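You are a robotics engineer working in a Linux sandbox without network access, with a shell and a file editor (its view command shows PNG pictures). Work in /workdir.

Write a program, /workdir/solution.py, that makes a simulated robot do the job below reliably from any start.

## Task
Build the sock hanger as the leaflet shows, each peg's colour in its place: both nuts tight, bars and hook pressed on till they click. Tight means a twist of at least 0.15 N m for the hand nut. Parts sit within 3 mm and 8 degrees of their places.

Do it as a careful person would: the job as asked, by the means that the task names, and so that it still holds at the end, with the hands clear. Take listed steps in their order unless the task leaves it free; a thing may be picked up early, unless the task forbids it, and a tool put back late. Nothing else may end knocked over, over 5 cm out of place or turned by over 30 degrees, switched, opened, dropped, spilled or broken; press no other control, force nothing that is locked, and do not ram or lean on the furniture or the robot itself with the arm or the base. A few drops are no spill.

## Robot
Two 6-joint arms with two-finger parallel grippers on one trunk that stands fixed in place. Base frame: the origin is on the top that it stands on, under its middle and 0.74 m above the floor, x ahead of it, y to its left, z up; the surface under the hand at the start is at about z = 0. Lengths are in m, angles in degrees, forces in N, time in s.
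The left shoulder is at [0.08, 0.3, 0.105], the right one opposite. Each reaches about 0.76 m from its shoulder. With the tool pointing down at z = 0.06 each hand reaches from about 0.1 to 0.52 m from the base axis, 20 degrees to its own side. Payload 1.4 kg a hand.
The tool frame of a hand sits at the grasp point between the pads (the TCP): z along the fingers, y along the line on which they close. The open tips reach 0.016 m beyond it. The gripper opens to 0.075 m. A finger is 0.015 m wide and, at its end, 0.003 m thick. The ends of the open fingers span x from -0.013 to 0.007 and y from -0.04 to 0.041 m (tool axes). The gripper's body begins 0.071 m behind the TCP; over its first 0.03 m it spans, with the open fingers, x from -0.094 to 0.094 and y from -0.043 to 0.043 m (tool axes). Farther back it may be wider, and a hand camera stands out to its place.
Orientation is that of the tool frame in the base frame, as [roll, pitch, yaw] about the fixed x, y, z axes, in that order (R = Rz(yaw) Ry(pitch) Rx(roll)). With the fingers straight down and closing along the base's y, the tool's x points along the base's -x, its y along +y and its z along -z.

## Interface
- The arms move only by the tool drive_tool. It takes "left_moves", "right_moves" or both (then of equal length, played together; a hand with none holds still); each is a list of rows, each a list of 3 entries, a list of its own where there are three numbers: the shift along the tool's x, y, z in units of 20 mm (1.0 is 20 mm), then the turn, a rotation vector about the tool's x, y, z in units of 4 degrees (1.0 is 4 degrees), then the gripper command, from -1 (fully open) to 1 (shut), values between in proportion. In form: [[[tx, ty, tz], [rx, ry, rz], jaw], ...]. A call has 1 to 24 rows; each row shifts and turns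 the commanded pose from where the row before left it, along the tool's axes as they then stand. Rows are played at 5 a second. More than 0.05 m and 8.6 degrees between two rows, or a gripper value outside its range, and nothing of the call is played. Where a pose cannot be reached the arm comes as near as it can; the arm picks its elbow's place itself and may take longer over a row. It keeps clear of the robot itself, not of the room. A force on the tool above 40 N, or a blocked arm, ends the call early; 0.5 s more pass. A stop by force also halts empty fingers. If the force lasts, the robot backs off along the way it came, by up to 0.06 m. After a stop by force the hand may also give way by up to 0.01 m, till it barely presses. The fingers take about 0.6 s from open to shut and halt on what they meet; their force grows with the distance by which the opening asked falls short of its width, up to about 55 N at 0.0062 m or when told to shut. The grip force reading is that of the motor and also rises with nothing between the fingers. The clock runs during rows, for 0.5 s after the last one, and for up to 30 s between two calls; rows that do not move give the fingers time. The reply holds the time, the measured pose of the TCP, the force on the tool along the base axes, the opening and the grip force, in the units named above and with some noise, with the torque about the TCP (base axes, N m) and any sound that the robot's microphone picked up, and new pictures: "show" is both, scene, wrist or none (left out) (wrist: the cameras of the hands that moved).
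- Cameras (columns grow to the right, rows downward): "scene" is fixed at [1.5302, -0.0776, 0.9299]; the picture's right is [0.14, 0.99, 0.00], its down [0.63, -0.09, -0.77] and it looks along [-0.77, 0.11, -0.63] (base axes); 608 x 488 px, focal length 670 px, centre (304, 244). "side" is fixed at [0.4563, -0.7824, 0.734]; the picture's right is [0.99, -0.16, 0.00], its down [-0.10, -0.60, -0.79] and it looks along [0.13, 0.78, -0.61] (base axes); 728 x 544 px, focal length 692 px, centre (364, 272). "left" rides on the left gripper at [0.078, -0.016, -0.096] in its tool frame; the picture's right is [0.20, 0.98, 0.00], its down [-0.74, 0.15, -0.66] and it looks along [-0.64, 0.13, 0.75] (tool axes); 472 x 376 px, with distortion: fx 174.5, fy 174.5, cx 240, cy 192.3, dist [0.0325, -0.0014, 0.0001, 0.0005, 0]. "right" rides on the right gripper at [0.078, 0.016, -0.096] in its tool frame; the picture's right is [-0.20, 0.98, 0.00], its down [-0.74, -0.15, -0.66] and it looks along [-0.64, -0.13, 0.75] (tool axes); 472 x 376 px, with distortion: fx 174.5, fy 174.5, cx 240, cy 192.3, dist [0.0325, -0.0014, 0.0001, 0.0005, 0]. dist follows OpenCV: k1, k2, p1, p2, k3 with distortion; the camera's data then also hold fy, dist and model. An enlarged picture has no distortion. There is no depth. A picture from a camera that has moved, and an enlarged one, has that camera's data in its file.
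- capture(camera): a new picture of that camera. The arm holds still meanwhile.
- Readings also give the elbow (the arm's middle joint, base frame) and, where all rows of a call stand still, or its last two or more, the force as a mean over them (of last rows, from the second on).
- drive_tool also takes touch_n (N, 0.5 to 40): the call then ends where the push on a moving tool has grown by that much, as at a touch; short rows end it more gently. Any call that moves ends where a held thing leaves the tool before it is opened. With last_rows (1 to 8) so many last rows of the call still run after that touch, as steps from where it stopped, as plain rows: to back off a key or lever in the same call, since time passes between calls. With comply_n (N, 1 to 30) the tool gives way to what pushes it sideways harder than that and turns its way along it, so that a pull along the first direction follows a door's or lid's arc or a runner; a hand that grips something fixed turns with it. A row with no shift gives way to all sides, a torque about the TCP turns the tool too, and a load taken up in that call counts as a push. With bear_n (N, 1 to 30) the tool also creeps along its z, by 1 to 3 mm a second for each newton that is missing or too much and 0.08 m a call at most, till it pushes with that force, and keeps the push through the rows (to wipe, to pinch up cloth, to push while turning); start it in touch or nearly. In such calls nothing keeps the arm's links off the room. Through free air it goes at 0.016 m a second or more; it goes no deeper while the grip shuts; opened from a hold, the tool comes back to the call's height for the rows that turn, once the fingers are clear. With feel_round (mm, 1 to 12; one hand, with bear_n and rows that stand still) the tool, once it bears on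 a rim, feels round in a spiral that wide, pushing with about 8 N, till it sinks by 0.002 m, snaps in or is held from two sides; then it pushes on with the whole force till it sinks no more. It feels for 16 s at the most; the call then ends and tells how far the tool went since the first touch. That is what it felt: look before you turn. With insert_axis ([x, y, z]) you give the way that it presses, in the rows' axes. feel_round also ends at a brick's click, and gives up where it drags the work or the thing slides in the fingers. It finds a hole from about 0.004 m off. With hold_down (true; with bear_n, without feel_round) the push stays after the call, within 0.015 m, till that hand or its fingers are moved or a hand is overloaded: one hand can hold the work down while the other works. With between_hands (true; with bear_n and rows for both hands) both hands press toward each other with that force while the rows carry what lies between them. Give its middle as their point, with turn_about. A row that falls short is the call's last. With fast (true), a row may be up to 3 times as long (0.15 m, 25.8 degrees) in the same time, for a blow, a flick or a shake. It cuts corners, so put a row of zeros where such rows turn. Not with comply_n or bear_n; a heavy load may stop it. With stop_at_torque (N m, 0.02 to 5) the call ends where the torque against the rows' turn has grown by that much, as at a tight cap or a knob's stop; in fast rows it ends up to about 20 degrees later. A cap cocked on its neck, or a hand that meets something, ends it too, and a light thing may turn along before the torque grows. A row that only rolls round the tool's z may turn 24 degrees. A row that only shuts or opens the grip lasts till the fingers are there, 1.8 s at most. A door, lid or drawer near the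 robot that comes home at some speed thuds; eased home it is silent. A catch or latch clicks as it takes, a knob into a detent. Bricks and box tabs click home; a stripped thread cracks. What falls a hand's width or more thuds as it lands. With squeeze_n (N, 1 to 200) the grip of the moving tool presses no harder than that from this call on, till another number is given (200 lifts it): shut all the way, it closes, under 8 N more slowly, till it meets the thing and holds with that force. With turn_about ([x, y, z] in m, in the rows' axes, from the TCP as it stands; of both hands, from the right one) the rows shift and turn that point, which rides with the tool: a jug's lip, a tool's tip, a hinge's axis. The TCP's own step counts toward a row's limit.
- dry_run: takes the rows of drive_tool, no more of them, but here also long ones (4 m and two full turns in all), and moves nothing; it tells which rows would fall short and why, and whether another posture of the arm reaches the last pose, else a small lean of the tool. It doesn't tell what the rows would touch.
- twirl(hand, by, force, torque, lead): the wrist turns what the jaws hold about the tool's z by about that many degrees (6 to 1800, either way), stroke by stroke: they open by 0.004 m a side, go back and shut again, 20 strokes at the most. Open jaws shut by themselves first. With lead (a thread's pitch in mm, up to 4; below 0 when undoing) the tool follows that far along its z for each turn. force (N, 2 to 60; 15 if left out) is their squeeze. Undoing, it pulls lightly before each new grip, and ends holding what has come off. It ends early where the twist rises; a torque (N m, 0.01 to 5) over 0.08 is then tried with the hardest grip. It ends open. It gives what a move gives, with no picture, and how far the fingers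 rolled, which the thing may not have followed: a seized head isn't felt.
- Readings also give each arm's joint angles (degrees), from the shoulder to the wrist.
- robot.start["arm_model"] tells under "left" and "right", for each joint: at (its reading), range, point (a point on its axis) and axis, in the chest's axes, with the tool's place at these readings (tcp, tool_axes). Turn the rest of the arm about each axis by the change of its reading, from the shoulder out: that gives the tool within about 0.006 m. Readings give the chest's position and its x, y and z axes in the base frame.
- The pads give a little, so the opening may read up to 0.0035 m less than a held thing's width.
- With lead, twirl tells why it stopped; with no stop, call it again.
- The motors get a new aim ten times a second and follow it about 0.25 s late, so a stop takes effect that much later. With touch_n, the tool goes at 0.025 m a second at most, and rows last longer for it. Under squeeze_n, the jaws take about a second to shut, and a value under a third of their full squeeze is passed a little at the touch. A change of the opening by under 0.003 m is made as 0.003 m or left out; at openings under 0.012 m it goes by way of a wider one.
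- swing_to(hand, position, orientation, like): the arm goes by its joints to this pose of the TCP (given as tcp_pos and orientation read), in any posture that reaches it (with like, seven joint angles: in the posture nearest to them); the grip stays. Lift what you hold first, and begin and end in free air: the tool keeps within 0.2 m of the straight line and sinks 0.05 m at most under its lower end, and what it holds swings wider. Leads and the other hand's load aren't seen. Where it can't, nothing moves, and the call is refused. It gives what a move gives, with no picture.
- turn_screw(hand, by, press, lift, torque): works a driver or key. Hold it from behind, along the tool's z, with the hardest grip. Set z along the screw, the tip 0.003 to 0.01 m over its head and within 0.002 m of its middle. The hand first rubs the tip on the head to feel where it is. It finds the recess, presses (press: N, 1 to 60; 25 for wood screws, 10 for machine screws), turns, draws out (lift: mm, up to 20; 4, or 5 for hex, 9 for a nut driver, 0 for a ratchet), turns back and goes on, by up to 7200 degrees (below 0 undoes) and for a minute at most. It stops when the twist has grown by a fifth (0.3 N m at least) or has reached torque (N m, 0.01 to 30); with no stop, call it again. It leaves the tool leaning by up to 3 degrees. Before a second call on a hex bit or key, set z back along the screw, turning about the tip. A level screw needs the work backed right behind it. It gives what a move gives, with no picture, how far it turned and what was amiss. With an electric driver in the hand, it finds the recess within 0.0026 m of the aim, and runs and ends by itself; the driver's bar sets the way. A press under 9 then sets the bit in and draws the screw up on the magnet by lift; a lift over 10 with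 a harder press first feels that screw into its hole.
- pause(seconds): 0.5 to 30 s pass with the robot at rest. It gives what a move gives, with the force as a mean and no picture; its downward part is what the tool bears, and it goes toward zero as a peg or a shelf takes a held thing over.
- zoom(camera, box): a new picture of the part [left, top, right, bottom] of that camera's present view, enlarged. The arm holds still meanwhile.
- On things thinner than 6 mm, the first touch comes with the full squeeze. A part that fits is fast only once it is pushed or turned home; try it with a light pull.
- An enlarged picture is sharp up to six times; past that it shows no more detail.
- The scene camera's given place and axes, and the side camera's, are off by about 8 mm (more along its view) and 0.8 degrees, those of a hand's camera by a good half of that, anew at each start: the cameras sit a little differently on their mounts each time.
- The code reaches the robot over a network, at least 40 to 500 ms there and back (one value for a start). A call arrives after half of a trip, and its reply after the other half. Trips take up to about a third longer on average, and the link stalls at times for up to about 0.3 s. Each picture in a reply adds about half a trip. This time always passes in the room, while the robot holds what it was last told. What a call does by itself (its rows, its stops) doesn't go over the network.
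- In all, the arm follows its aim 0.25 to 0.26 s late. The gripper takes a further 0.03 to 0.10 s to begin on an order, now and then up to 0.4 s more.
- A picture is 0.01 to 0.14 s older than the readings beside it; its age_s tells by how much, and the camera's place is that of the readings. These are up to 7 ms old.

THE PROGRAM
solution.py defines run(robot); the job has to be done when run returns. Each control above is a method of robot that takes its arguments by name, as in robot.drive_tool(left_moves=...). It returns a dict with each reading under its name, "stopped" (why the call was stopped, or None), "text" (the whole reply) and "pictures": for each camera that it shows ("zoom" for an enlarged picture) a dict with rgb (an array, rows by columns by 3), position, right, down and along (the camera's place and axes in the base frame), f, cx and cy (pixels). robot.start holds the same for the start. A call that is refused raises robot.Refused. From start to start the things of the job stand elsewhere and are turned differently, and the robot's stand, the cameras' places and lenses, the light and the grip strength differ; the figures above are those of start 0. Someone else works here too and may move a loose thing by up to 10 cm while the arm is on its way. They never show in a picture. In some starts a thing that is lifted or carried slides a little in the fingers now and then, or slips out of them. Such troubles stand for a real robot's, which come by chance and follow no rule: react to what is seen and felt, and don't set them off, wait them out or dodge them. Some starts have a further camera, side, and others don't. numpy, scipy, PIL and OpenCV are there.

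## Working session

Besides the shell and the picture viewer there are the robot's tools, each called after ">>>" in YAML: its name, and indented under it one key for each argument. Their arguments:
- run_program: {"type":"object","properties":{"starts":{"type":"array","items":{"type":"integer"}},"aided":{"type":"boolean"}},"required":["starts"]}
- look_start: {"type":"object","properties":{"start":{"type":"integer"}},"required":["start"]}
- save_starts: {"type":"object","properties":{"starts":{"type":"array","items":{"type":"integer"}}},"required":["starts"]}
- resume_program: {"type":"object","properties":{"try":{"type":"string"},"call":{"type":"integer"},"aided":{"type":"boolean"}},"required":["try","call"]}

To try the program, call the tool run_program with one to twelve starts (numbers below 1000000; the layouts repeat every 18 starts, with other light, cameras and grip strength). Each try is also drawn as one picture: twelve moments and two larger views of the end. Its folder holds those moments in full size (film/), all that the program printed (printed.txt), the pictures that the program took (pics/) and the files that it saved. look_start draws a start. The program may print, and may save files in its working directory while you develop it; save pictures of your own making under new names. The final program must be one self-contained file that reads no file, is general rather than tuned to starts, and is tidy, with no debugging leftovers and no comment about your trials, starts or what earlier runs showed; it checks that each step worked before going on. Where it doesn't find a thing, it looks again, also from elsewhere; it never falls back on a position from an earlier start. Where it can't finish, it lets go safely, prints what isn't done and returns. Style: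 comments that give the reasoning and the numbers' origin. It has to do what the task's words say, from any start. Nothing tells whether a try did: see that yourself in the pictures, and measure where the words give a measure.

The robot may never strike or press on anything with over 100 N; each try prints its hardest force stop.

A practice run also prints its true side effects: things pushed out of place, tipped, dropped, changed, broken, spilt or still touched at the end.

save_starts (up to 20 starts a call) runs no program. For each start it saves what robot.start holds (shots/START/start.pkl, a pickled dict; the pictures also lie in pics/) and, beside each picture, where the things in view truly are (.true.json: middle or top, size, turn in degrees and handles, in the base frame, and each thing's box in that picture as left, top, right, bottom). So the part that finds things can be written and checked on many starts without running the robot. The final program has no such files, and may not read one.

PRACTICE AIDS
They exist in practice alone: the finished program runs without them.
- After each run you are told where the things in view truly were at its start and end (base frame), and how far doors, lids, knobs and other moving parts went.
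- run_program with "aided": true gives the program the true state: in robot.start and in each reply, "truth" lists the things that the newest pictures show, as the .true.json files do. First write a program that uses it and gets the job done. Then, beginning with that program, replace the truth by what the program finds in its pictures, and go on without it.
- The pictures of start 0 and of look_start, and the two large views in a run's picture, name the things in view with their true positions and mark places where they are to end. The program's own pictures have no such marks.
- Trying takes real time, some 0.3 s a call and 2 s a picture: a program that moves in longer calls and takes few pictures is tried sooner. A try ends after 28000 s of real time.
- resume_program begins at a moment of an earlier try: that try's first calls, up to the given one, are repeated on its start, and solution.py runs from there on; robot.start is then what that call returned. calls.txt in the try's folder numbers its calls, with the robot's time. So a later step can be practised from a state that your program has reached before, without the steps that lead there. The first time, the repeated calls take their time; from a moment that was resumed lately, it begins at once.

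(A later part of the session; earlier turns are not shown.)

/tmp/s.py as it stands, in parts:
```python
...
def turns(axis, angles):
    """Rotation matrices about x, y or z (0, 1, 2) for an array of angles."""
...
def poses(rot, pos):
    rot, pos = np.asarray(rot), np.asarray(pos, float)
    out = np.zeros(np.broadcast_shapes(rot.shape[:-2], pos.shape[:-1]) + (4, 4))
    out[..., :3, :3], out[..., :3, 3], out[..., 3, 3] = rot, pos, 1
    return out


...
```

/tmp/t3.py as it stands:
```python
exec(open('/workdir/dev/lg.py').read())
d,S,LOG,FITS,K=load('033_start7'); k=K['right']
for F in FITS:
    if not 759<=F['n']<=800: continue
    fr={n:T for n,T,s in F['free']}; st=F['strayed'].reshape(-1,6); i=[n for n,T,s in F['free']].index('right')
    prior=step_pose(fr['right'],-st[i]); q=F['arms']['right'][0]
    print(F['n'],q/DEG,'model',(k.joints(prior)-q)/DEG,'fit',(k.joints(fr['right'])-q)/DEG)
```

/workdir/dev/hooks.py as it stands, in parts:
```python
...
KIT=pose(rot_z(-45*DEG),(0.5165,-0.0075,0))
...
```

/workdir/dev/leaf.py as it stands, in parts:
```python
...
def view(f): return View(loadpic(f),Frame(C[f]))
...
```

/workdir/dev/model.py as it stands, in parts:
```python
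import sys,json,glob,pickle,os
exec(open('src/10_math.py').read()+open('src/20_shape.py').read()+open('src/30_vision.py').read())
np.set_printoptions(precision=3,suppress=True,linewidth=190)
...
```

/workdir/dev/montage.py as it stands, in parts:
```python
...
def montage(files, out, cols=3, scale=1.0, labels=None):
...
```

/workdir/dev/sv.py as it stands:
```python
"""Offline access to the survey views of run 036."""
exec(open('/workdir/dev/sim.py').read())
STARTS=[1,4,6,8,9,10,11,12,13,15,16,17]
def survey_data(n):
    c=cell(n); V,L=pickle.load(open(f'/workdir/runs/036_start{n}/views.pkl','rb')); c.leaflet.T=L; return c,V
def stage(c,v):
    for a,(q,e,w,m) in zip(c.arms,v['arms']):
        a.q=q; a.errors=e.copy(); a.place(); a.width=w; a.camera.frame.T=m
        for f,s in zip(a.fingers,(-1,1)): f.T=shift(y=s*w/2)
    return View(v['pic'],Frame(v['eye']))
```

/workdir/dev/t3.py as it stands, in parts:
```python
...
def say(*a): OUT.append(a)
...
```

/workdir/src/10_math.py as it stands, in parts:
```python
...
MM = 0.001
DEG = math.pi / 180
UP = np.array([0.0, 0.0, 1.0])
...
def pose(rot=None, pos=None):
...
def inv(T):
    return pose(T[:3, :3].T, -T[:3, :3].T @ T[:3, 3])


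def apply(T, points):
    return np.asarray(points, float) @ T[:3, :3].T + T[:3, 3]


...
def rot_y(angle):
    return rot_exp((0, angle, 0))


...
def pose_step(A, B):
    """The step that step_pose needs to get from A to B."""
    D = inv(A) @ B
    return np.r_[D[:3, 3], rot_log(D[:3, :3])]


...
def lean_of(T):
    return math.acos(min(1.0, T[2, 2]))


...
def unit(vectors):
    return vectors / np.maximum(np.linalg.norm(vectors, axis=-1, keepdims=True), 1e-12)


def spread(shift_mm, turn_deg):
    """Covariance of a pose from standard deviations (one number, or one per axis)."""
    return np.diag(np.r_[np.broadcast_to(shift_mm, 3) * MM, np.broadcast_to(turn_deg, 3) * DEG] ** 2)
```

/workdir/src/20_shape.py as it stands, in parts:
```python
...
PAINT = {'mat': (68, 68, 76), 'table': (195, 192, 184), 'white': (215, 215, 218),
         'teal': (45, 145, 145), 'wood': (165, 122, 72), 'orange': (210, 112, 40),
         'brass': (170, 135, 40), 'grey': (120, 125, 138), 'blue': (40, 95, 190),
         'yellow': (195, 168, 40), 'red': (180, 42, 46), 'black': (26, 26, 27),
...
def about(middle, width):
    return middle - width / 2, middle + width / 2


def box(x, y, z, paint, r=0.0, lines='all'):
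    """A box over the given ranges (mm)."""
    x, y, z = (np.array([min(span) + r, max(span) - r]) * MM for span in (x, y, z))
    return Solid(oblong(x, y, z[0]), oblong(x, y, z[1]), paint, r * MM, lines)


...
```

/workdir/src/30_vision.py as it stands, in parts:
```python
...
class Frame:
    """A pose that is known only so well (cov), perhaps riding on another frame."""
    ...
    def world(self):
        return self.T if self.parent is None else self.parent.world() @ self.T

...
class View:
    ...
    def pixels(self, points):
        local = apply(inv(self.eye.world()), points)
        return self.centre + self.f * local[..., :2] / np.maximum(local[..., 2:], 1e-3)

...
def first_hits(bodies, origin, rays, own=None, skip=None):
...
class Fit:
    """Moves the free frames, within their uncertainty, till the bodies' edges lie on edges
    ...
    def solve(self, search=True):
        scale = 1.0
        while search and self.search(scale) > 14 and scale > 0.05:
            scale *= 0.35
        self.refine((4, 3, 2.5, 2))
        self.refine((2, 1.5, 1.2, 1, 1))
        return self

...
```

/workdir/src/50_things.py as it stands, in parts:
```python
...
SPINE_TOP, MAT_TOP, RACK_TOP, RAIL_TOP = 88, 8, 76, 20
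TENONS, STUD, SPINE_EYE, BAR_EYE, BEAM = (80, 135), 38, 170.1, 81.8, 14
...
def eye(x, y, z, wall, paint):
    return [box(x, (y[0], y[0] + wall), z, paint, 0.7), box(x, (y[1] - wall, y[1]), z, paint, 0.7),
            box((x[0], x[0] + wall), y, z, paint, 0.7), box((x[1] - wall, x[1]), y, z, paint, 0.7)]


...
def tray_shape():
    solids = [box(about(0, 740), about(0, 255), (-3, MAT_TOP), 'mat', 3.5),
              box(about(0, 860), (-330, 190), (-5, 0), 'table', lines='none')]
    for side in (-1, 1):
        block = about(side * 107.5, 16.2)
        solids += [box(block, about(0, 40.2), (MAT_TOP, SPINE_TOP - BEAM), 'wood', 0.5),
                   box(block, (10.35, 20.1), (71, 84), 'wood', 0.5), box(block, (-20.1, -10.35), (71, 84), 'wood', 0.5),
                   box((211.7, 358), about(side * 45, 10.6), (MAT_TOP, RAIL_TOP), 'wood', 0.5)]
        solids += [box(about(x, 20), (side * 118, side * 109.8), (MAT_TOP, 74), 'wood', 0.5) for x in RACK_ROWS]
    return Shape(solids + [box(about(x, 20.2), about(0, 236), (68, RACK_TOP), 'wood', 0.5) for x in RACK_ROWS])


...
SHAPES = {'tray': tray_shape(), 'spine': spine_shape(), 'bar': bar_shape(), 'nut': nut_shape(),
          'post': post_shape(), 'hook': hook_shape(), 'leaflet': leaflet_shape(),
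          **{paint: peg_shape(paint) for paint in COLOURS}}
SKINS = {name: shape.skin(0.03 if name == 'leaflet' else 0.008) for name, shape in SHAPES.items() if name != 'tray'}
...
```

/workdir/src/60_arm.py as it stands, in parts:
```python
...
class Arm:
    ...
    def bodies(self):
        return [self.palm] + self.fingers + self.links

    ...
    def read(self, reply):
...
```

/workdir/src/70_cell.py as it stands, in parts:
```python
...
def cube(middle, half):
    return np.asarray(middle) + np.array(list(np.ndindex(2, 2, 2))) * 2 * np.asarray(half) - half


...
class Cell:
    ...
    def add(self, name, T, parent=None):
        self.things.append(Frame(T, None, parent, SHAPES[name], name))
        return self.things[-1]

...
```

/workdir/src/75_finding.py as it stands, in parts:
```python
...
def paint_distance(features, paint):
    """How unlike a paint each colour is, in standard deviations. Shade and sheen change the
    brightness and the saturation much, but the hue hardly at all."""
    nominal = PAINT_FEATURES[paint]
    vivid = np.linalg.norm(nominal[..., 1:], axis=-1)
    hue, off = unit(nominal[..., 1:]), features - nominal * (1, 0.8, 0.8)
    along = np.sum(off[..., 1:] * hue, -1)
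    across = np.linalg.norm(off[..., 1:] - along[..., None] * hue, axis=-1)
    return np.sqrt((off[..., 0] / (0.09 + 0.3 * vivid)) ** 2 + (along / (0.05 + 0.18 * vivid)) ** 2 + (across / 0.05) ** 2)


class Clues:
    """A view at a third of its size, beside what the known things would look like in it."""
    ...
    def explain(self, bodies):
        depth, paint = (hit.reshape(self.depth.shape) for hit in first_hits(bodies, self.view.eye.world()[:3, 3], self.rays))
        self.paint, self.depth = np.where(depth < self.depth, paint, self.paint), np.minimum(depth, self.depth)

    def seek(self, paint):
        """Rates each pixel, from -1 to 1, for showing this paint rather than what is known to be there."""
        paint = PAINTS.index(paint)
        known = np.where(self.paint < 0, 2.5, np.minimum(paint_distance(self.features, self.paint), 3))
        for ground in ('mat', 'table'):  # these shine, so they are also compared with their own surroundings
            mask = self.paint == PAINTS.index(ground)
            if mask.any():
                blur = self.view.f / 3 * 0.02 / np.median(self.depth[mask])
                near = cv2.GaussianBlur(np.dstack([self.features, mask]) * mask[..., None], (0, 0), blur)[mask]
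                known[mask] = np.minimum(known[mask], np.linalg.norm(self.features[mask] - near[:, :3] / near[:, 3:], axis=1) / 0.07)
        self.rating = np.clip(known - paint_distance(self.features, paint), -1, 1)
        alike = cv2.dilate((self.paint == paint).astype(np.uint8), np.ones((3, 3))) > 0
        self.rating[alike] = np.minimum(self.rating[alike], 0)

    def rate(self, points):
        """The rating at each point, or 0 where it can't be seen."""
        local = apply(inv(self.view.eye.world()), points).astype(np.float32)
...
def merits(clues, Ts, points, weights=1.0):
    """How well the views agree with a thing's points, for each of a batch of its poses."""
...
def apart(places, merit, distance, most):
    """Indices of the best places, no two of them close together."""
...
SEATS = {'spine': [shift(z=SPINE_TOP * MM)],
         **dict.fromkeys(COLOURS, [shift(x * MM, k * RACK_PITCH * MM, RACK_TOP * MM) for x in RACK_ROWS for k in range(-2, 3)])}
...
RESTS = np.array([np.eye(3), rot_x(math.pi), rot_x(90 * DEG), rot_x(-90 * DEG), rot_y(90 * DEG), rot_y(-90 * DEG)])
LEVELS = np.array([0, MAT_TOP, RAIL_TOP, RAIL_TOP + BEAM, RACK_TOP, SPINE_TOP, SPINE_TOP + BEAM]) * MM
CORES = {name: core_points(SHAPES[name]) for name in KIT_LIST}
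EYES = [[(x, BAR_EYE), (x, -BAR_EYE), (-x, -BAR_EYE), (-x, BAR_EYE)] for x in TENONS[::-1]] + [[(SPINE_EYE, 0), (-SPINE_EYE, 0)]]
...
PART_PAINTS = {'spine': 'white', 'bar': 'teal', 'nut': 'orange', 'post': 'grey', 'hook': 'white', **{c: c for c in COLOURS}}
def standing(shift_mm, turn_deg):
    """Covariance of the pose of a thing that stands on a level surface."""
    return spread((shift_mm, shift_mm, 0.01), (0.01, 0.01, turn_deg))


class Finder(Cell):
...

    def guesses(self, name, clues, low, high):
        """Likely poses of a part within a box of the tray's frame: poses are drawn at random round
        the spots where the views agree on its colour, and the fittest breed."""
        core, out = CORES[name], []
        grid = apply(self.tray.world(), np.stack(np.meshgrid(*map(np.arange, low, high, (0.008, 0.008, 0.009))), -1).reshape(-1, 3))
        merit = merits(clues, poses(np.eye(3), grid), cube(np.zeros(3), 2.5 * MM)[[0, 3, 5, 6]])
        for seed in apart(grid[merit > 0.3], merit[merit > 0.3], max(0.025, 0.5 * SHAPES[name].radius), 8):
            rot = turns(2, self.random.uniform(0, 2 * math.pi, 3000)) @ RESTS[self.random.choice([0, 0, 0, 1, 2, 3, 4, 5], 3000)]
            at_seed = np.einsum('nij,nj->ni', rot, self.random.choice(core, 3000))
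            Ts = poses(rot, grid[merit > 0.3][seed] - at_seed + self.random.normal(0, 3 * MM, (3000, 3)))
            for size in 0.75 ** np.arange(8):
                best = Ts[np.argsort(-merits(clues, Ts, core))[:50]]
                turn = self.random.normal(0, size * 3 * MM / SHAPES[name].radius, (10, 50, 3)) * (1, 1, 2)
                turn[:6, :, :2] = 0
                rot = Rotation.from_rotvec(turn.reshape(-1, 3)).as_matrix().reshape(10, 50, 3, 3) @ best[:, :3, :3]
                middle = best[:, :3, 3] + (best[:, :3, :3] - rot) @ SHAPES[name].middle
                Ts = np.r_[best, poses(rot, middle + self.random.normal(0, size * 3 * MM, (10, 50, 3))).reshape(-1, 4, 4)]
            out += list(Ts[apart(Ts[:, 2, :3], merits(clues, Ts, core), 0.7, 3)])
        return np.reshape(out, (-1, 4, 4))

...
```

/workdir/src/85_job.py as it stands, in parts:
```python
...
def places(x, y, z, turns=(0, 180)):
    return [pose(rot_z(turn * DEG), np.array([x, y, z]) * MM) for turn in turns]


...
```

```bash
cd /workdir; python3 - <<'E'
import re
p='src/75_finding.py'; s=open(p).read()
s=s.replace("(0.09 + 0.3 * vivid)","(0.11 + 0.28 * vivid)")
s=s.replace("self.rating = np.clip(known - paint_distance(self.features, paint), -1, 1)","self.rating = np.clip(np.maximum(known, 1.2) - np.maximum(paint_distance(self.features, paint), 1.2), -1, 1)")
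a=s.index("    def guesses("); 
s=s[:a]+'''    def relief(self):
        """The height of what a part could lie on, over the cells of the tray's surroundings:
        once for all known things, and once without the high ones, under which a part can roll."""
        above = apply(self.tray.T, 100 * UP)
        rays = unit(apply(self.tray.T, CELLS.reshape(-1, 3)) - above)
        top = np.maximum(above[2] + rays[:, 2] * first_hits(self.things, above, rays)[0], 0).reshape(CELLS.shape[:2])
        return np.array([top, np.where(top > 0.04, MAT_TOP * MM, top)])

    def guesses(self, name, clues, near, reach):
        """Likely poses of a loose part within `reach` of a point. Poses are drawn at random round the
        spots where the views agree on its colour, let down on what lies there, and the fittest breed."""
        shape, relief, to_tray, out = SHAPES[name], self.relief(), inv(self.tray.T), []

        def dropped(Ts, layer):
            skin = apply(to_tray, SKINS[name][::2] @ Ts[:, :3, :3].transpose(0, 2, 1) + Ts[:, None, :3, 3])
            cell = np.clip(np.rint((skin - CELLS[0, 0])[..., :2] / CELL).astype(int), 0, np.array(CELLS.shape[:2]) - 1)
            Ts[:, 2, 3] += np.max(relief[layer, cell[..., 0], cell[..., 1]] - skin[..., 2], 1)
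            return Ts

        heights = np.arange(6 * MM, max(shape.high[2] - shape.low[2], 0.02), 0.01)
        spots = CELLS[::2, ::2] + UP * (relief[:, None, ::2, ::2, None] + heights[:, None, None, None])
        layers, spots = np.repeat((0, 1), spots[0].size // 3), apply(self.tray.T, spots.reshape(-1, 3))
        within = np.linalg.norm((spots - near)[:, :2], axis=1) < reach
        layers, spots = layers[within], spots[within]
        merit = merits(clues, poses(np.eye(3), spots), cube(np.zeros(3), 3 * MM)[[0, 3, 5, 6]]) + 0.01 * layers
        for seed in apart(spots, merit, max(0.025, 0.5 * shape.radius), 6):
            rot = turns(2, self.random.uniform(0, 2 * math.pi, 2000)) @ RESTS[self.random.choice([0, 0, 0, 1, 2, 3, 4, 5], 2000)]
            at_seed = np.einsum('nij,nj->ni', rot, self.random.choice(CORES[name], 2000))
            Ts = dropped(poses(rot, spots[seed] - at_seed + self.random.normal(0, 3 * MM, (2000, 3))), layers[seed])
            for size in 0.7 ** np.arange(6):
                best = Ts[np.argsort(-merits(clues, Ts, CORES[name]))[:40]]
                steps = self.random.normal(0, size * 4 * MM, (8, 40, 3))
                rot = turns(2, 2 * steps[..., 2] / shape.radius) @ best[:, :3, :3]
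                young = poses(rot, best[:, :3, 3] + (best[:, :3, :3] - rot) @ shape.middle + steps)
                Ts = np.r_[best, dropped(young.reshape(-1, 4, 4), layers[seed])]
            out += list(Ts[apart(Ts[:, 2, :3], merits(clues, Ts, CORES[name]), 0.7, 3)])
        return np.reshape(out, (-1, 4, 4))

    def proof(self, part, clues):
        """Fits a part to the views' edges, and rates it by these and by its colour."""
        fit = Fit([clue.view for clue in clues], [part], self.things + self.stand + [part], [part]).solve()
        support, count = fit.support()
        return support * count / (count + 15) + 0.3 * min(1.0, merits(clues, part.T[None], CORES[part.name])[0])

    def locate(self, name, clues, near=np.zeros(3), reach=math.inf):
        """Adds the part of this kind that the views show best among what is not yet known.
        Of readings that fit about as well, the plainest wins: in a holder, upright, level, askew."""
        for clue in clues:
            clue.seek(PART_PAINTS[name])
        part, found = Frame(np.eye(4), spread(0.4, 0.5), None, SHAPES[name], name), []
        if name in SEATS:
            seats = self.tray.T @ SEATS[name]
            part.T = seat = seats[np.argmax(merits(clues, seats, CORES[name]))]
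            found = [(self.proof(part, clues) + 0.15, seat)]
        if not found or found[0][0] < 0.8:
            Ts, turn = self.guesses(name, clues, near, reach), 3 * MM / part.shape.radius / DEG
            for part.T in Ts[np.argsort(-merits(clues, Ts, CORES[name]))[:8]]:
                if name == 'bar' and part.T[2, 2] < -0.9:  # its two faces look alike
                    part.T = part.T @ pose(rot_y(math.pi), BEAM * MM * UP)
                axes = block_diag(part.T[:3, :3], part.T[:3, :3])
                part.cov = axes.T @ standing(2.5, turn) @ axes
                found.append((self.proof(part, clues) + 0.08 + 0.04 * (lean_of(part.T) < 0.1), part.T))
                part.cov = spread(2.5, 1.5 * turn)
                found.append((self.proof(part, clues), part.T))
        rating, T = max(found, key=lambda entry: entry[0], default=(0, None))
        self.debug = found
        say('locate', name, round(rating, 2), None if T is None else pose_step(self.tray.world(), T) * MMD)
        if rating < 0.75:
            return None
        part = self.add(name, inv(self.tray.T) @ T, self.tray)
        for clue in clues:
            clue.explain([part])
        return part
'''
s=s.replace("LEVELS = np.array([0, MAT_TOP, RAIL_TOP, RAIL_TOP + BEAM, RACK_TOP, SPINE_TOP, SPINE_TOP + BEAM]) * MM\n","CELL = 3 * MM\nCELLS = np.stack(np.meshgrid(np.arange(-0.5, 0.47, CELL), np.arange(-0.36, 0.19, CELL), [0.0], indexing='ij'), -1)[:, :, 0]\n")
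open(p,'w').write(s)
p='src/50_things.py'; s=open(p).read()
s=s.replace("box(about(0, 860), (-330, 190), (-5, 0), 'table', lines='none')","box((-600, 470), (-450, 190), (-5, 0), 'table', lines='none')")
open(p,'w').write(s)
p='src/20_shape.py'; s=open(p).read()
s=s.replace("'orange': (210, 112, 40)","'orange': (215, 130, 45)").replace("'grey': (120, 125, 138)","'grey': (112, 116, 126)")
open(p,'w').write(s)
E
(python3 dev/t3.py 0 1 4 6 8 > /tmp/a.txt 2>&1 &  python3 dev/t3.py 1 9 10 11 12 >/tmp/b.txt 2>&1; wait); cat /tmp/a.txt /tmp/b.txt
```

```text
 1 1.40 1.20 1.16 1.15 1.10 1.01 1.04 1.01 0.88 1.20 1.15 b1.13/0.96[1.7,0,-0] b1.12/0.96[1.7,0,-0] b1.13/0.78[1.7,0,0] b1.16/0.67[1.8,0,0] n1.17/0.63[0.2,0,-0] n1.04/0.66[0.1,0,-0] p0.82/0.62[0.6,0,0] h0.97/0.53[0.1,0,0] 20s
 4 1.34 1.15 1.12 1.02 0.90 1.07 1.06 1.04 yellow:NONE(0.70) 1.15 1.15 b1.09/0.00[6.8,0,-0] b1.05/0.00[1.8,0,-0] b1.03/0.00[7.2,2,0] b1.14/0.31[1.9,0,0] n1.15/0.50[0.3,0,-0] n1.12/0.50[0.5,0,-0] p0.84/0.42[0.9,0,1] hook:NONE(0.39) 21s
 6 1.36 1.13 1.12 1.12 0.96 1.06 1.02 1.00 0.86 1.07 1.19 b1.06/0.00[6.6,4,0] b1.00/0.00[1.7,0,-0] b1.01/0.00[1.7,0,-0] b1.10/0.31[1.7,0,-0] n0.85/0.58[19.5,104,0] nut:NONE(0.70) p0.86/0.58[0.6,0,0] hook:NONE(0.42) 19s
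 8 1.39 1.18 1.21 1.20 1.11 1.14 1.13 1.13 1.07 1.21 1.14 b1.07/0.00[2.1,0,-0] b1.02/0.00[2.0,0,0] b1.10/0.00[2.0,0,-0] b1.12/0.23[1.9,0,-0] n1.08/0.49[0.3,0,0] n1.04/0.47[0.2,0,-0] p0.93/0.24[0.7,0,0] h0.94/0.45[0.3,0,-180] 18s
 9 1.40 1.28 1.28 1.19 1.15 1.20 1.25 1.21 1.27 1.25 1.24 b1.20/0.00[2.3,0,-0] b1.02/0.00[2.1,0,-0] b1.06/0.00[2.1,0,-0] b0.98/0.17[10.7,90,87] n1.11/0.53[1.2,0,-0] n1.06/0.56[0.9,0,-0] p0.90/0.50[0.6,0,0] hook:NONE(0.38) 29s
10 1.41 1.24 1.21 1.22 1.26 1.19 1.20 1.24 1.17 1.25 1.19 b1.16/0.00[6.2,4,0] b1.26/0.00[1.8,0,0] b1.17/0.00[1.7,0,-0] b1.10/0.00[1.9,0,-0] n0.97/0.57[1.2,0,0] nut:NONE(0.66) p0.95/0.51[0.6,0,0] h1.14/0.47[0.1,0,0] 26s
11 1.42 1.29 1.22 1.27 1.25 1.30 1.26 1.25 1.23 1.23 1.27 b1.21/0.00[2.0,0,-0] b1.17/0.00[2.1,0,-0] b1.28/0.00[2.1,0,-0] b1.22/0.36[2.1,0,-0] n1.22/0.38[0.5,0,0] n1.21/0.48[0.4,0,-0] post:NONE(0.57) h0.90/0.49[0.2,0,-180] 24s
12 1.40 1.28 1.26 1.15 1.25 1.32 1.18 1.24 1.10 1.27 1.26 b1.16/0.00[2.0,0,-0] b1.20/0.00[2.0,0,-0] b1.19/0.00[2.0,0,-0] b1.24/0.17[2.1,0,-0] n1.23/0.41[0.5,0,-0] n1.20/0.43[0.5,0,-0] post:NONE(0.53) hook:NONE(0.43) 17s
```

```bash
cd /workdir; python3 - <<'E'
p='src/75_finding.py'; s=open(p).read()
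s=s.replace("- skin[..., 2], 1)\n","- skin[..., 2], 1) + shape.r.max()\n")
open(p,'w').write(s)
E
cat > dev/t5.py <<'E'
exec(open('/workdir/dev/sv.py').read())
def say(*a): pass
_ap=apart
def apart(places,merit,d,most):
    r=_ap(places,merit,d,most)
    if most==6: print('   seeds',[(tuple((apply(inv(KIT),places[i])*1e3).round().astype(int).tolist()),round(float(merit[i]),1)) for i in r])
    return r
for arg in sys.argv[1:]:
    side,n,name=arg.split(','); side=int(side); n=int(n)
    c,V=survey_data(n); true=[t for t in c.things if t.name==name]; c.things=[t for t in c.things if t.name not in (name,'hook')]; clues=[]
    for v in V:
        if v['tag'] in('foot','page') or (v['cam']=='side' and not side) or v['tag'].startswith('all'): continue
        w=stage(c,v); w.shades=[Frame(b.world(),shape=b.shape) for a in c.arms for b in a.bodies()]; clues.append(Clues(w,c.things+c.stand))
    for k in clues: k.seek(PART_PAINTS[name])
    print(arg)
    ims=[]
    for t in true:
        p=Frame(t.world(),standing(2.5,5),None,t.shape,name); print('  true merit',[round(float(merits([k],p.T[None],CORES[name])[0]),2) for k in clues],'proof',round(c.proof(p,clues),2))
    for k in clues:
        P=k.view.pixels(apply(true[0].world(),true[0].shape.middle))
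        if np.all(P>0) and np.all(P<k.view.size):
            r=cv2.resize(((k.rating+1)*127).astype(np.uint8),tuple(k.view.size),interpolation=cv2.INTER_NEAREST)
            for im in (k.view.rgb[:,:,::-1],np.dstack([r]*3)): ims.append(cv2.getRectSubPix(np.ascontiguousarray(im),(200,170),tuple(map(float,P))))
    cv2.imwrite(f'/tmp/d_{arg}.png',np.hstack(ims))
    Ts=c.guesses(name,clues,np.zeros(3),9); m=merits(clues,Ts,CORES[name])
    for i in np.argsort(-m)[:4]: print('   ',round(m[i],2),pose_step(KIT,Ts[i])*MMD)
montage([f'/tmp/d_{a}.png' for a in sys.argv[1:]],'/workdir/view/m39.png',1)
E
python3 dev/t5.py 0,4,hook 0,6,nut 1,9,hook 1,10,nut 1,11,post 1,12,post
```

```text
0,4,hook
  true merit [0.01, 0.0, 0.11, 0.0] proof 0.66
   seeds [((280, -360, 76), 1.3), ((406, -330, 76), 1.0), ((406, -360, 76), 1.0), ((-470, -102, 66), 1.0), ((382, -348, 76), 1.0), ((322, -330, 76), 1.0)]
    0.57 [ 246.2  -387.32   80.5   179.18   17.16    0.  ]
    0.55 [ 425.62 -377.07   80.5   176.38  -35.9    -0.  ]
    0.51 [ 409.6  -372.04   80.5   176.88  -33.39   -0.  ]
    0.51 [ 322.41 -365.17   80.5    67.6  -166.82   -0.  ]
0,6,nut
  true merit [0.85, 0.94, 0.0, -0.52] proof 0.79
  true merit [0.96, 0.97, 0.34, 0.21] proof 0.99
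   seeds [((-26, 102, 24), 3.0), ((22, 90, 14), 2.1), ((-236, -48, 82), 1.0), ((94, 12, 24), 1.0), ((460, 96, 16), 1.0), ((118, 0, 14), 0.8)]
    2.78 [-19.1  100.41  18.67   5.24 -89.89   5.24]
    2.73 [-28.88 100.7    8.     0.     0.   142.71]
    2.71 [-24.73 111.79  18.67  91.36  51.77 -91.36]
    1.7 [ 34.17  89.93  19.05 -85.01 -34.88  34.88]
1,9,hook
  true merit [0.08, 0.0, 0.02, 0.0, 0.15, 0.0] proof 0.86
   seeds [((-500, 66, 76), 2.0), ((-488, 24, 76), 2.0), ((-482, 132, 76), 2.0), ((-500, 150, 76), 2.0), ((-482, 90, 76), 2.0), ((-500, 114, 76), 2.0)]
    1.4 [-530.79  138.88   80.5   178.33  -24.44   -0.  ]
    1.37 [-528.38  131.8    80.5   179.53  -13.     -0.  ]
    1.33 [-525.81  143.33   80.5   178.06  -26.38   -0.  ]
    1.2 [-512.59   91.8    80.5    81.82  160.33    0.  ]
1,10,nut
  true merit [0.4, 0.69, 0.06, 0.25, 0.0, -0.3] proof 0.81
  true merit [0.8, 0.86, 0.46, 0.52, 0.0, 0.08] proof 0.82
   seeds [((-38, 102, 24), 3.6), ((22, 102, 24), 2.7), ((88, 6, 24), 1.0), ((460, 90, 16), 1.0), ((-98, 0, 14), 1.0), ((-236, -48, 82), 0.8)]
    3.3 [ -28.19  102.95    8.     -0.     -0.   -135.67]
    1.93 [ 32.97 113.47  18.67  89.61  -9.86  -9.86]
    1.85 [ 31.07 102.19   8.     0.     0.   136.77]
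    0.98 [486.4   97.11  10.67  13.64  89.25 -13.64]
1,11,post
  true merit [0.04, 0.0, 0.06, 0.0, 0.19, 0.0] proof 0.74
   seeds [((-458, -162, 26), 2.0), ((-488, -150, 16), 2.0), ((-446, -126, 26), 2.0), ((-416, -120, 56), 2.0), ((-488, -186, 6), 2.0), ((-476, -120, 6), 2.0)]
    1.69 [-488.82 -136.42   11.1    -6.74  124.08 -124.08]
    1.69 [-489.19 -136.09   11.1    -7.8   123.55 -123.55]
    1.69 [-488.99 -136.4    11.1    -7.52  123.69 -123.69]
    1.67 [-485.49 -150.24   11.1     4.35  125.25  125.25]
1,12,post
  true merit [0.05, 0.0, 0.03, 0.0, 0.08, 0.0] proof 0.7
   seeds [((-488, -132, 26), 2.0), ((-470, -108, 26), 2.0), ((-446, -102, 56), 2.0), ((-368, -300, 46), 2.0), ((-404, -108, 56), 2.0), ((-410, -78, 56), 2.0)]
    1.74 [-484.44 -149.8    11.1     0.88  126.88  126.88]
    1.72 [-482.   -135.12   11.1    -6.51 -124.2   124.2 ]
    1.58 [-452.56 -105.97   59.5    23.3  -178.49   -0.  ]
    1.57 [-455.08 -107.73   59.5    14.89 -179.38   -0.  ]
```

View /workdir/view/m39.png

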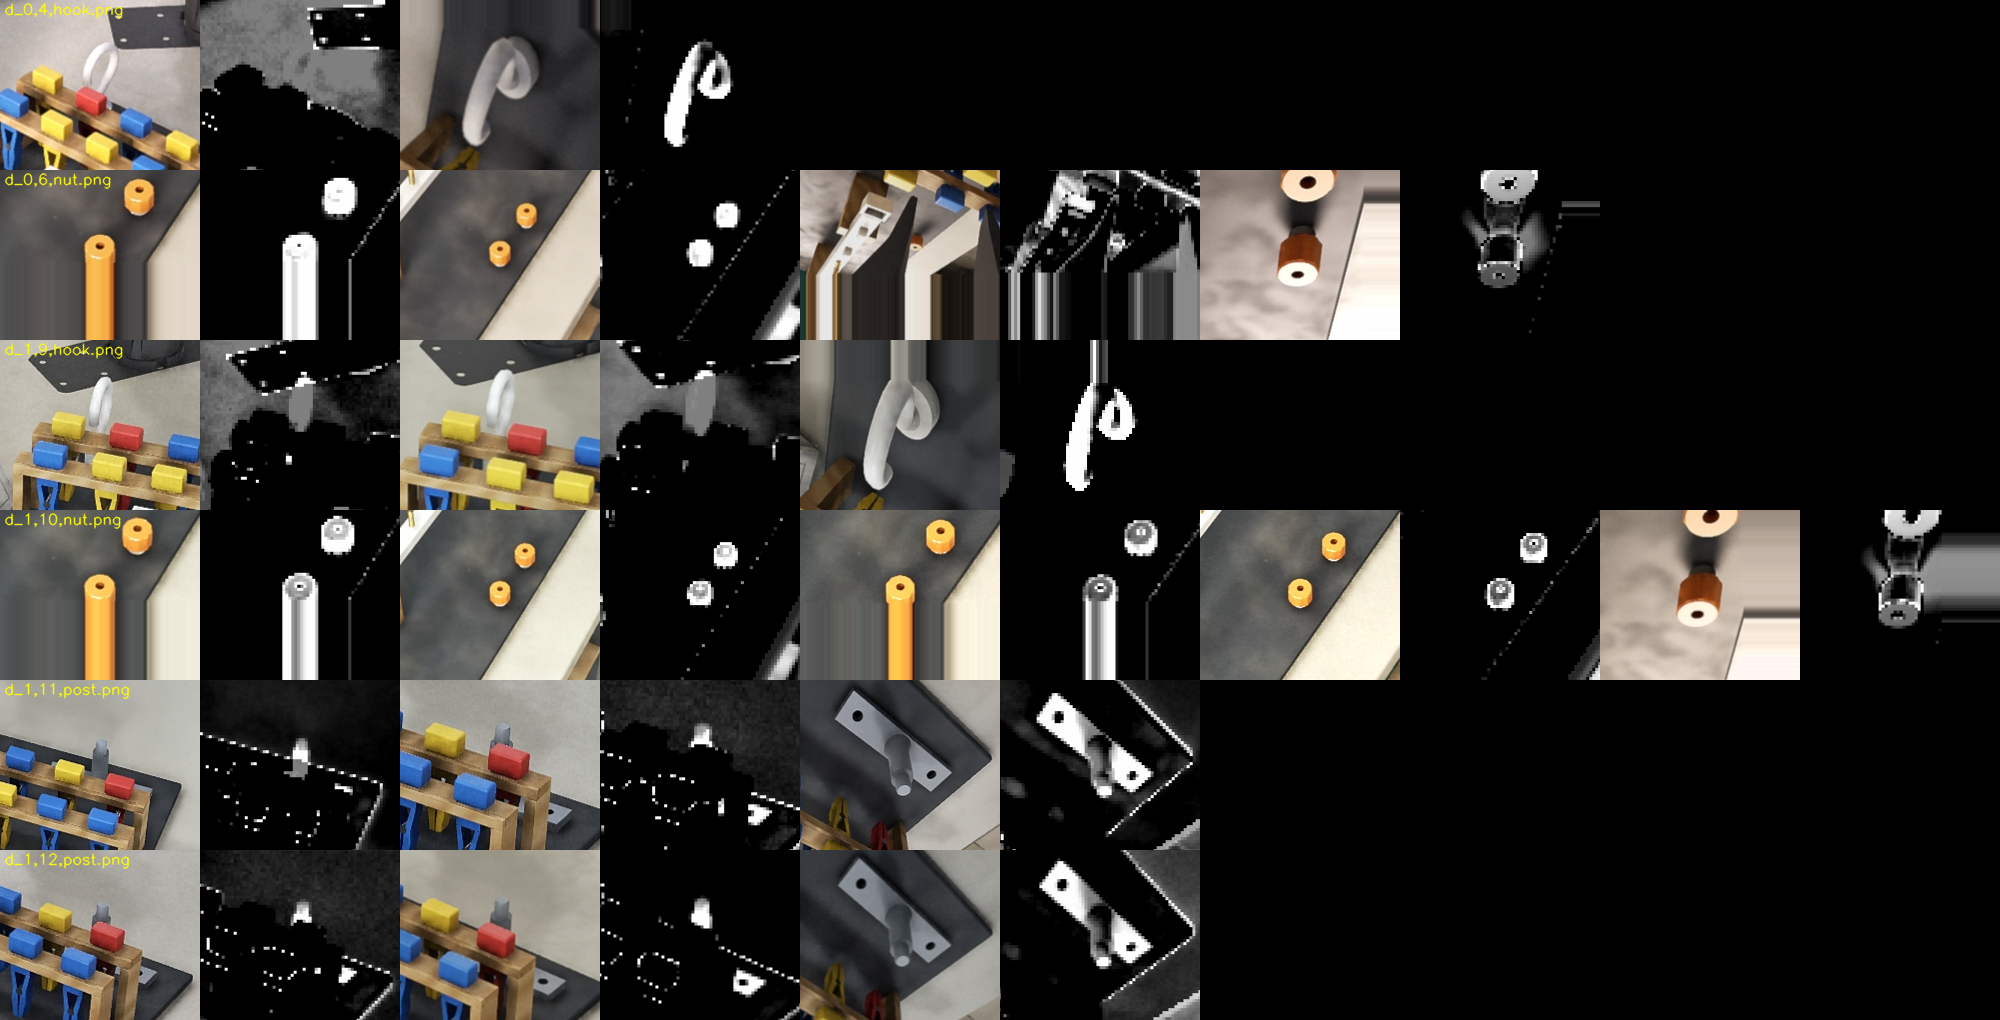

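```bash
cd /workdir; python3 - <<'E'
p='src/75_finding.py'; s=open(p).read()
s=s.replace("np.maximum(paint_distance(self.features, paint), 1.2), -1, 1)","np.maximum(paint_distance(self.features, paint), 1.2), -0.4, 1)")
s=s.replace("""        self.rating[alike] = np.minimum(self.rating[alike], 0)
""","""        self.rating[alike] = np.minimum(self.rating[alike], 0)
        wide = cv2.GaussianBlur(self.rating, (0, 0), self.view.f / 3 * 0.025 / np.median(self.depth[self.paint >= 0]))
        self.rating -= np.clip(2 * wide - 0.3, 0, np.maximum(self.rating, 0))  # no part is as big as a table or an arm
""")
s=s.replace("def guesses(self, name, clues, near, reach):","def guesses(self, name, clues, area):")
s=s.replace('''"""Likely poses of a loose part within `reach` of a point.''','''"""Likely poses of a loose part in an area of the cells.''')
s=s.replace("""        spots = CELLS[::2, ::2] + UP * (relief[:, None, ::2, ::2, None] + heights[:, None, None, None])
""","""        some = area & np.all(np.indices(area.shape) % 2, 0)
        spots = CELLS[some] + UP * (relief[:, None, some, None] + heights[:, None, None])
""")
s=s.replace("""        within = np.linalg.norm((spots - near)[:, :2], axis=1) < reach
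        layers, spots = layers[within], spots[within]
""","")
a=s.index("        if not found or found[0][0] < 0.8:"); b=s.index("        rating, T = max(found")
s=s[:a]+'''        around = np.linalg.norm(apply(self.tray.T, CELLS)[..., :2] - near[:2], axis=2) < reach
        for area in (around & ON_MAT, around & ~ON_MAT):
            if not area.any() or any(rating > 0.8 for rating, _ in found):
                continue
            Ts, turn = self.guesses(name, clues, area), 3 * MM / part.shape.radius / DEG
            for part.T in Ts[np.argsort(-merits(clues, Ts, CORES[name]))[:8]]:
                if name == 'bar' and part.T[2, 2] < -0.9:  # its two faces look alike
                    part.T = part.T @ pose(rot_y(math.pi), BEAM * MM * UP)
                axes = block_diag(part.T[:3, :3], part.T[:3, :3])
                part.cov = axes.T @ standing(2.5, turn) @ axes
                found.append((self.proof(part, clues) + 0.08 + 0.04 * (lean_of(part.T) < 0.1), part.T))
                part.cov = spread(2.5, 1.5 * turn)
                found.append((self.proof(part, clues), part.T))
'''+s[b:]
s=s.replace("CORES = {","ON_MAT = np.all(np.abs(CELLS[..., :2]) < (0.37, 0.128), -1)\nCORES = {")
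s=s.replace("if rating < 0.75:","if rating < 0.6:")
open(p,'w').write(s)
E
(python3 dev/t3.py 0 1 4 6 8 13 15 > /tmp/a.txt 2>&1 &  python3 dev/t3.py 1 9 10 11 12 16 17 >/tmp/b.txt 2>&1; wait); cat /tmp/a.txt /tmp/b.txt
```

```text
 1 1.40 1.20 1.16 1.15 1.13 1.03 1.07 1.05 0.96 1.20 1.15 b1.17/0.83[0.2,0,0] b1.11/0.00[0.3,0,0] b1.09/0.76[0.2,0,0] b1.13/0.53[0.0,0,0] n1.19/0.67[0.3,0,-0] n1.10/0.66[0.2,0,-0] p0.64/0.64[925.0,90,50] h1.06/0.65[0.1,0,0] 22s
 4 1.34 1.13 1.06 1.18 0.92 1.08 1.07 1.05 0.77 1.15 1.19 b1.12/0.79[7.4,2,0] b1.09/0.52[0.2,0,0] b1.05/0.00[0.4,0,0] b1.16/0.00[0.3,0,0] n1.16/0.44[0.6,0,-0] n1.08/0.51[0.5,0,-0] p0.97/0.42[0.7,0,0] h0.84/0.20[0.1,0,1] 27s
 6 1.36 1.14 1.13 1.14 0.98 1.09 1.02 1.03 0.94 1.08 1.20 b1.09/0.00[6.5,4,0] b1.08/0.00[0.2,0,0] b1.03/0.00[6.1,4,0] b1.03/0.00[5.9,3,0] n0.90/0.00[14.5,90,0] n0.76/0.67[28.3,179,0] p0.95/0.39[0.1,0,0] hook:NONE(0.52) 27s
 8 1.39 1.18 1.21 1.20 1.11 1.14 1.13 1.13 1.09 1.21 1.16 b1.14/0.00[0.1,0,-0] b1.03/0.00[0.1,0,0] b1.06/0.00[4.3,2,-1] b1.12/0.31[0.2,0,-0] n1.05/0.00[0.2,0,-0] n0.98/0.44[1.1,0,0] p0.96/0.49[0.3,0,-0] h1.03/0.20[0.2,0,1] 22s
13 1.36 1.16 1.17 1.16 1.07 1.16 1.20 1.16 1.04 1.15 1.21 b1.16/0.00[0.1,0,0] b1.14/0.00[6.5,1,0] b1.11/0.00[0.1,0,0] b1.23/0.00[0.1,0,0] n1.08/0.43[0.2,0,-0] n1.09/0.38[0.9,0,-0] p0.80/0.48[0.4,0,-0] h1.06/0.52[0.1,0,0] 24s
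15 1.38 1.09 1.17 1.14 1.05 1.09 1.12 1.13 1.05 1.23 1.15 b1.14/0.00[0.2,0,0] b1.11/0.00[6.2,1,0] b1.14/0.00[0.2,0,0] b1.12/0.42[0.1,0,0] n1.16/0.55[0.5,0,-0] n1.01/0.56[0.7,0,-0] p0.86/0.41[0.6,0,-0] h1.05/0.55[0.2,0,1] 21s
 9 1.40 1.28 1.28 1.19 1.15 1.20 1.25 1.27 1.21 1.25 1.24 b1.25/0.00[0.0,0,-0] b1.05/0.00[0.1,0,-0] b1.04/0.00[0.1,0,-0] b1.08/0.85[0.2,0,-0] n1.07/0.40[1.3,0,0] n1.04/0.41[0.7,0,-0] p0.93/0.49[0.2,0,0] h1.05/0.25[0.1,0,0] 27s
10 1.41 1.24 1.21 1.22 1.26 1.19 1.20 1.17 1.25 1.25 1.19 b1.18/0.00[0.2,0,0] b1.18/0.00[0.3,0,0] b1.16/0.00[6.2,4,0] b1.15/0.54[0.4,0,-0] n1.02/0.00[0.9,0,0] n1.00/0.71[0.9,0,-0] p1.02/0.46[0.2,0,0] h1.18/0.59[0.1,0,0] 29s
11 1.42 1.29 1.27 1.22 1.25 1.30 1.26 1.25 1.23 1.27 1.23 b1.27/0.00[0.1,0,-0] b1.23/0.00[0.0,0,-0] b1.24/0.00[0.0,0,-0] b1.28/0.74[0.0,0,0] n1.24/0.36[0.5,0,-0] n1.23/0.45[0.6,0,-0] p0.93/0.51[0.1,0,-0] h0.97/0.52[0.2,0,-180] 28s
12 1.40 1.28 1.26 1.15 1.25 1.32 1.18 1.24 1.13 1.27 1.26 b1.24/0.00[0.1,0,-0] b1.20/0.00[0.1,0,-0] b1.22/0.00[0.2,0,-0] b1.29/0.00[0.2,0,-0] n1.21/0.37[0.5,0,-0] n1.23/0.31[0.4,0,-0] p0.87/0.49[0.1,0,0] h0.82/0.42[0.2,0,-180] 31s
16 1.37 1.20 1.21 1.17 1.26 1.19 1.21 1.16 1.01 1.21 1.19 b1.19/0.00[0.2,0,0] b1.14/0.00[0.3,0,0] b1.08/0.00[0.5,0,-0] b1.13/0.00[0.7,0,0] n1.05/0.62[0.8,0,-0] n1.02/0.59[0.7,0,-0] p0.90/0.45[0.2,0,0] h1.21/0.21[0.1,0,0] 29s
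17 1.39 1.29 1.27 1.21 1.18 1.25 1.17 1.20 1.21 1.22 1.21 b1.19/0.00[0.6,0,0] b1.11/0.00[0.1,0,-0] b1.08/0.00[1.0,2,0] b1.10/0.00[0.5,0,-0] n1.10/0.56[0.5,0,-0] n1.09/0.58[0.5,0,-0] p0.86/0.43[0.2,0,-0] h1.11/0.14[0.1,0,0] 19s
```

```bash
cd /workdir; python3 - <<'E'
p='src/75_finding.py'; s=open(p).read()
s=s.replace("def guesses(self, name, clues, area):","def guesses(self, name, clues, area, rests):")
s=s.replace("SKINS[name][::2] @","SKINS[name] @")
s=s.replace("2000)) @ RESTS[self.random.choice([0, 0, 0, 1, 2, 3, 4, 5], 2000)]","1500)) @ self.random.choice(rests, 1500)").replace("CORES[name], 2000","CORES[name], 1500").replace("(2000, 3)","(1500, 3)")
s=s.replace("""            out += list(Ts[apart(Ts[:, 2, :3], merits(clues, Ts, CORES[name]), 0.7, 3)])
""","""                if size > 0.6:
                    out += list(Ts[apart(Ts[:, :3, :3].reshape(-1, 9), merits(clues, Ts, CORES[name]), 1.5, 3)[1:]])
            out.append(Ts[np.argmax(merits(clues, Ts, CORES[name]))])
""")
s=s.replace("def locate(self, name, clues, near=np.zeros(3), reach=math.inf):","def locate(self, name, clues, near=np.zeros(3), reach=math.inf, enough=0.85):")
a=s.index("        for area in (around & ON_MAT"); b=s.index("        rating, T = max(found")
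s=s[:a]+'''        for area, upright in itertools.product((around & ON_MAT, around & ~ON_MAT), (True, False)):
            if not area.any() or any(rating > enough for rating, _ in found):
                continue
            # A bar's two faces look alike, so it is never taken to lie on its back.
            Ts = self.guesses(name, clues, area, RESTS[:1] if upright else RESTS[1 + (name == 'bar'):])
            turn = 3 * MM / part.shape.radius / DEG
            for part.T in Ts[np.argsort(-merits(clues, Ts, CORES[name]))[:10]]:
                axes = block_diag(part.T[:3, :3], part.T[:3, :3])
                part.cov = axes.T @ standing(2.5, turn) @ axes
                found.append((self.proof(part, clues) + 0.06 + 0.06 * upright, part.T))
                part.cov = spread(2.5, 1.5 * turn)
                found.append((self.proof(part, clues), part.T))
'''+s[b:]
open(p,'w').write(s)
E
(python3 dev/t3.py 0 1 4 6 8 13 15 > /tmp/a.txt 2>&1 &  python3 dev/t3.py 1 9 10 11 12 16 17 >/tmp/b.txt 2>&1; wait); cat /tmp/a.txt /tmp/b.txt | cut -c 1-3,58-
```

```text
 1  b1.17/0.00[0.2,0,0] b1.11/0.00[0.3,0,0] b1.13/0.00[4.9,2,0] b1.14/0.00[6.8,3,0] n1.17/0.00[0.2,0,0] n1.22/0.75[0.3,0,-0] p0.88/0.50[0.2,0,-0] h1.06/0.00[0.2,0,1] 27s
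 4  b1.10/0.00[0.2,0,0] b1.11/0.00[7.4,2,0] b1.05/0.00[0.3,0,0] b1.16/0.00[0.3,0,0] n1.12/0.00[0.5,0,-0] n1.14/0.00[0.4,0,-0] p0.97/0.43[0.7,0,0] h0.86/0.38[0.0,0,1] 38s
 6  b1.08/0.00[0.5,0,0] b1.10/0.00[6.5,4,0] b1.08/0.00[6.1,4,-0] b1.07/0.00[6.0,3,0] n1.10/0.00[0.3,0,-0] n1.00/0.00[0.7,0,-0] p0.95/0.00[0.2,0,-0] hook:NONE(0.48) 33s
 8  b1.15/0.00[0.1,0,-0] b1.05/0.00[0.2,0,0] b1.07/0.00[4.3,2,-1] b1.12/0.00[0.2,0,-0] n1.09/0.00[0.3,0,-0] n1.00/0.00[2.4,7,-0] p0.96/0.50[0.3,0,-0] h1.03/0.00[0.2,0,1] 25s
13  b1.16/0.00[0.1,0,0] b1.14/0.00[6.5,1,0] b1.11/0.00[0.1,0,0] b1.23/0.00[0.1,0,0] n1.10/0.00[0.3,0,0] n1.11/0.00[0.5,0,-0] p0.81/0.44[0.4,0,-0] h1.06/0.52[0.1,0,0] 36s
15  b1.14/0.00[0.2,0,0] b1.12/0.00[6.5,2,0] b1.11/0.00[0.2,0,0] b1.23/0.00[0.2,0,0] n1.15/0.00[0.6,0,-0] n1.12/0.00[0.6,0,-0] p0.87/0.42[0.6,0,-0] h1.04/0.00[0.2,0,1] 25s
 9  b1.25/0.00[0.1,0,-0] b1.05/0.00[0.1,0,-0] b1.04/0.00[0.2,0,-0] b1.09/0.00[0.3,0,-0] n1.09/0.00[1.1,0,-0] n1.11/0.00[0.8,0,-0] p0.93/0.59[0.2,0,0] h1.05/0.16[0.1,0,0] 37s
10  b1.18/0.00[0.2,0,0] b1.18/0.00[0.3,0,0] b1.17/0.00[6.2,4,0] b1.17/0.00[0.4,0,0] n1.13/0.00[0.3,0,0] n1.02/0.00[0.6,0,0] p1.01/0.49[0.2,0,0] h1.18/0.00[0.0,0,0] 37s
11  b1.27/0.00[0.1,0,-0] b1.23/0.00[0.1,0,-0] b1.23/0.00[0.0,0,-0] b1.28/0.90[0.1,0,0] n1.21/0.00[0.5,0,0] n1.25/0.00[0.5,0,-0] p0.93/0.42[0.0,0,0] h1.10/0.00[0.1,0,0] 33s
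12  b1.24/0.00[0.1,0,-0] b1.21/0.00[0.1,0,-0] b1.21/0.00[0.1,0,-0] b1.27/0.43[0.1,0,0] n1.24/0.00[0.5,0,-0] n1.23/0.00[0.4,0,-0] p0.88/0.39[0.1,0,0] h0.91/0.35[0.2,0,1] 35s
16  b1.19/0.00[0.2,0,0] b1.14/0.00[0.3,0,0] b1.08/0.00[0.6,0,0] b1.15/0.00[0.5,0,-0] n1.12/0.00[0.6,0,-0] n1.11/0.54[0.7,0,-0] p0.89/0.49[0.2,0,0] h1.21/0.45[0.1,0,0] 36s
17  b1.21/0.00[0.6,0,0] b1.11/0.00[0.2,0,0] b1.07/0.00[1.0,2,0] b1.10/0.00[0.5,0,-0] n1.14/0.00[0.4,0,0] n1.14/0.00[0.7,0,-0] p0.85/0.67[0.2,0,-0] h1.12/0.00[0.1,0,0] 30s
```

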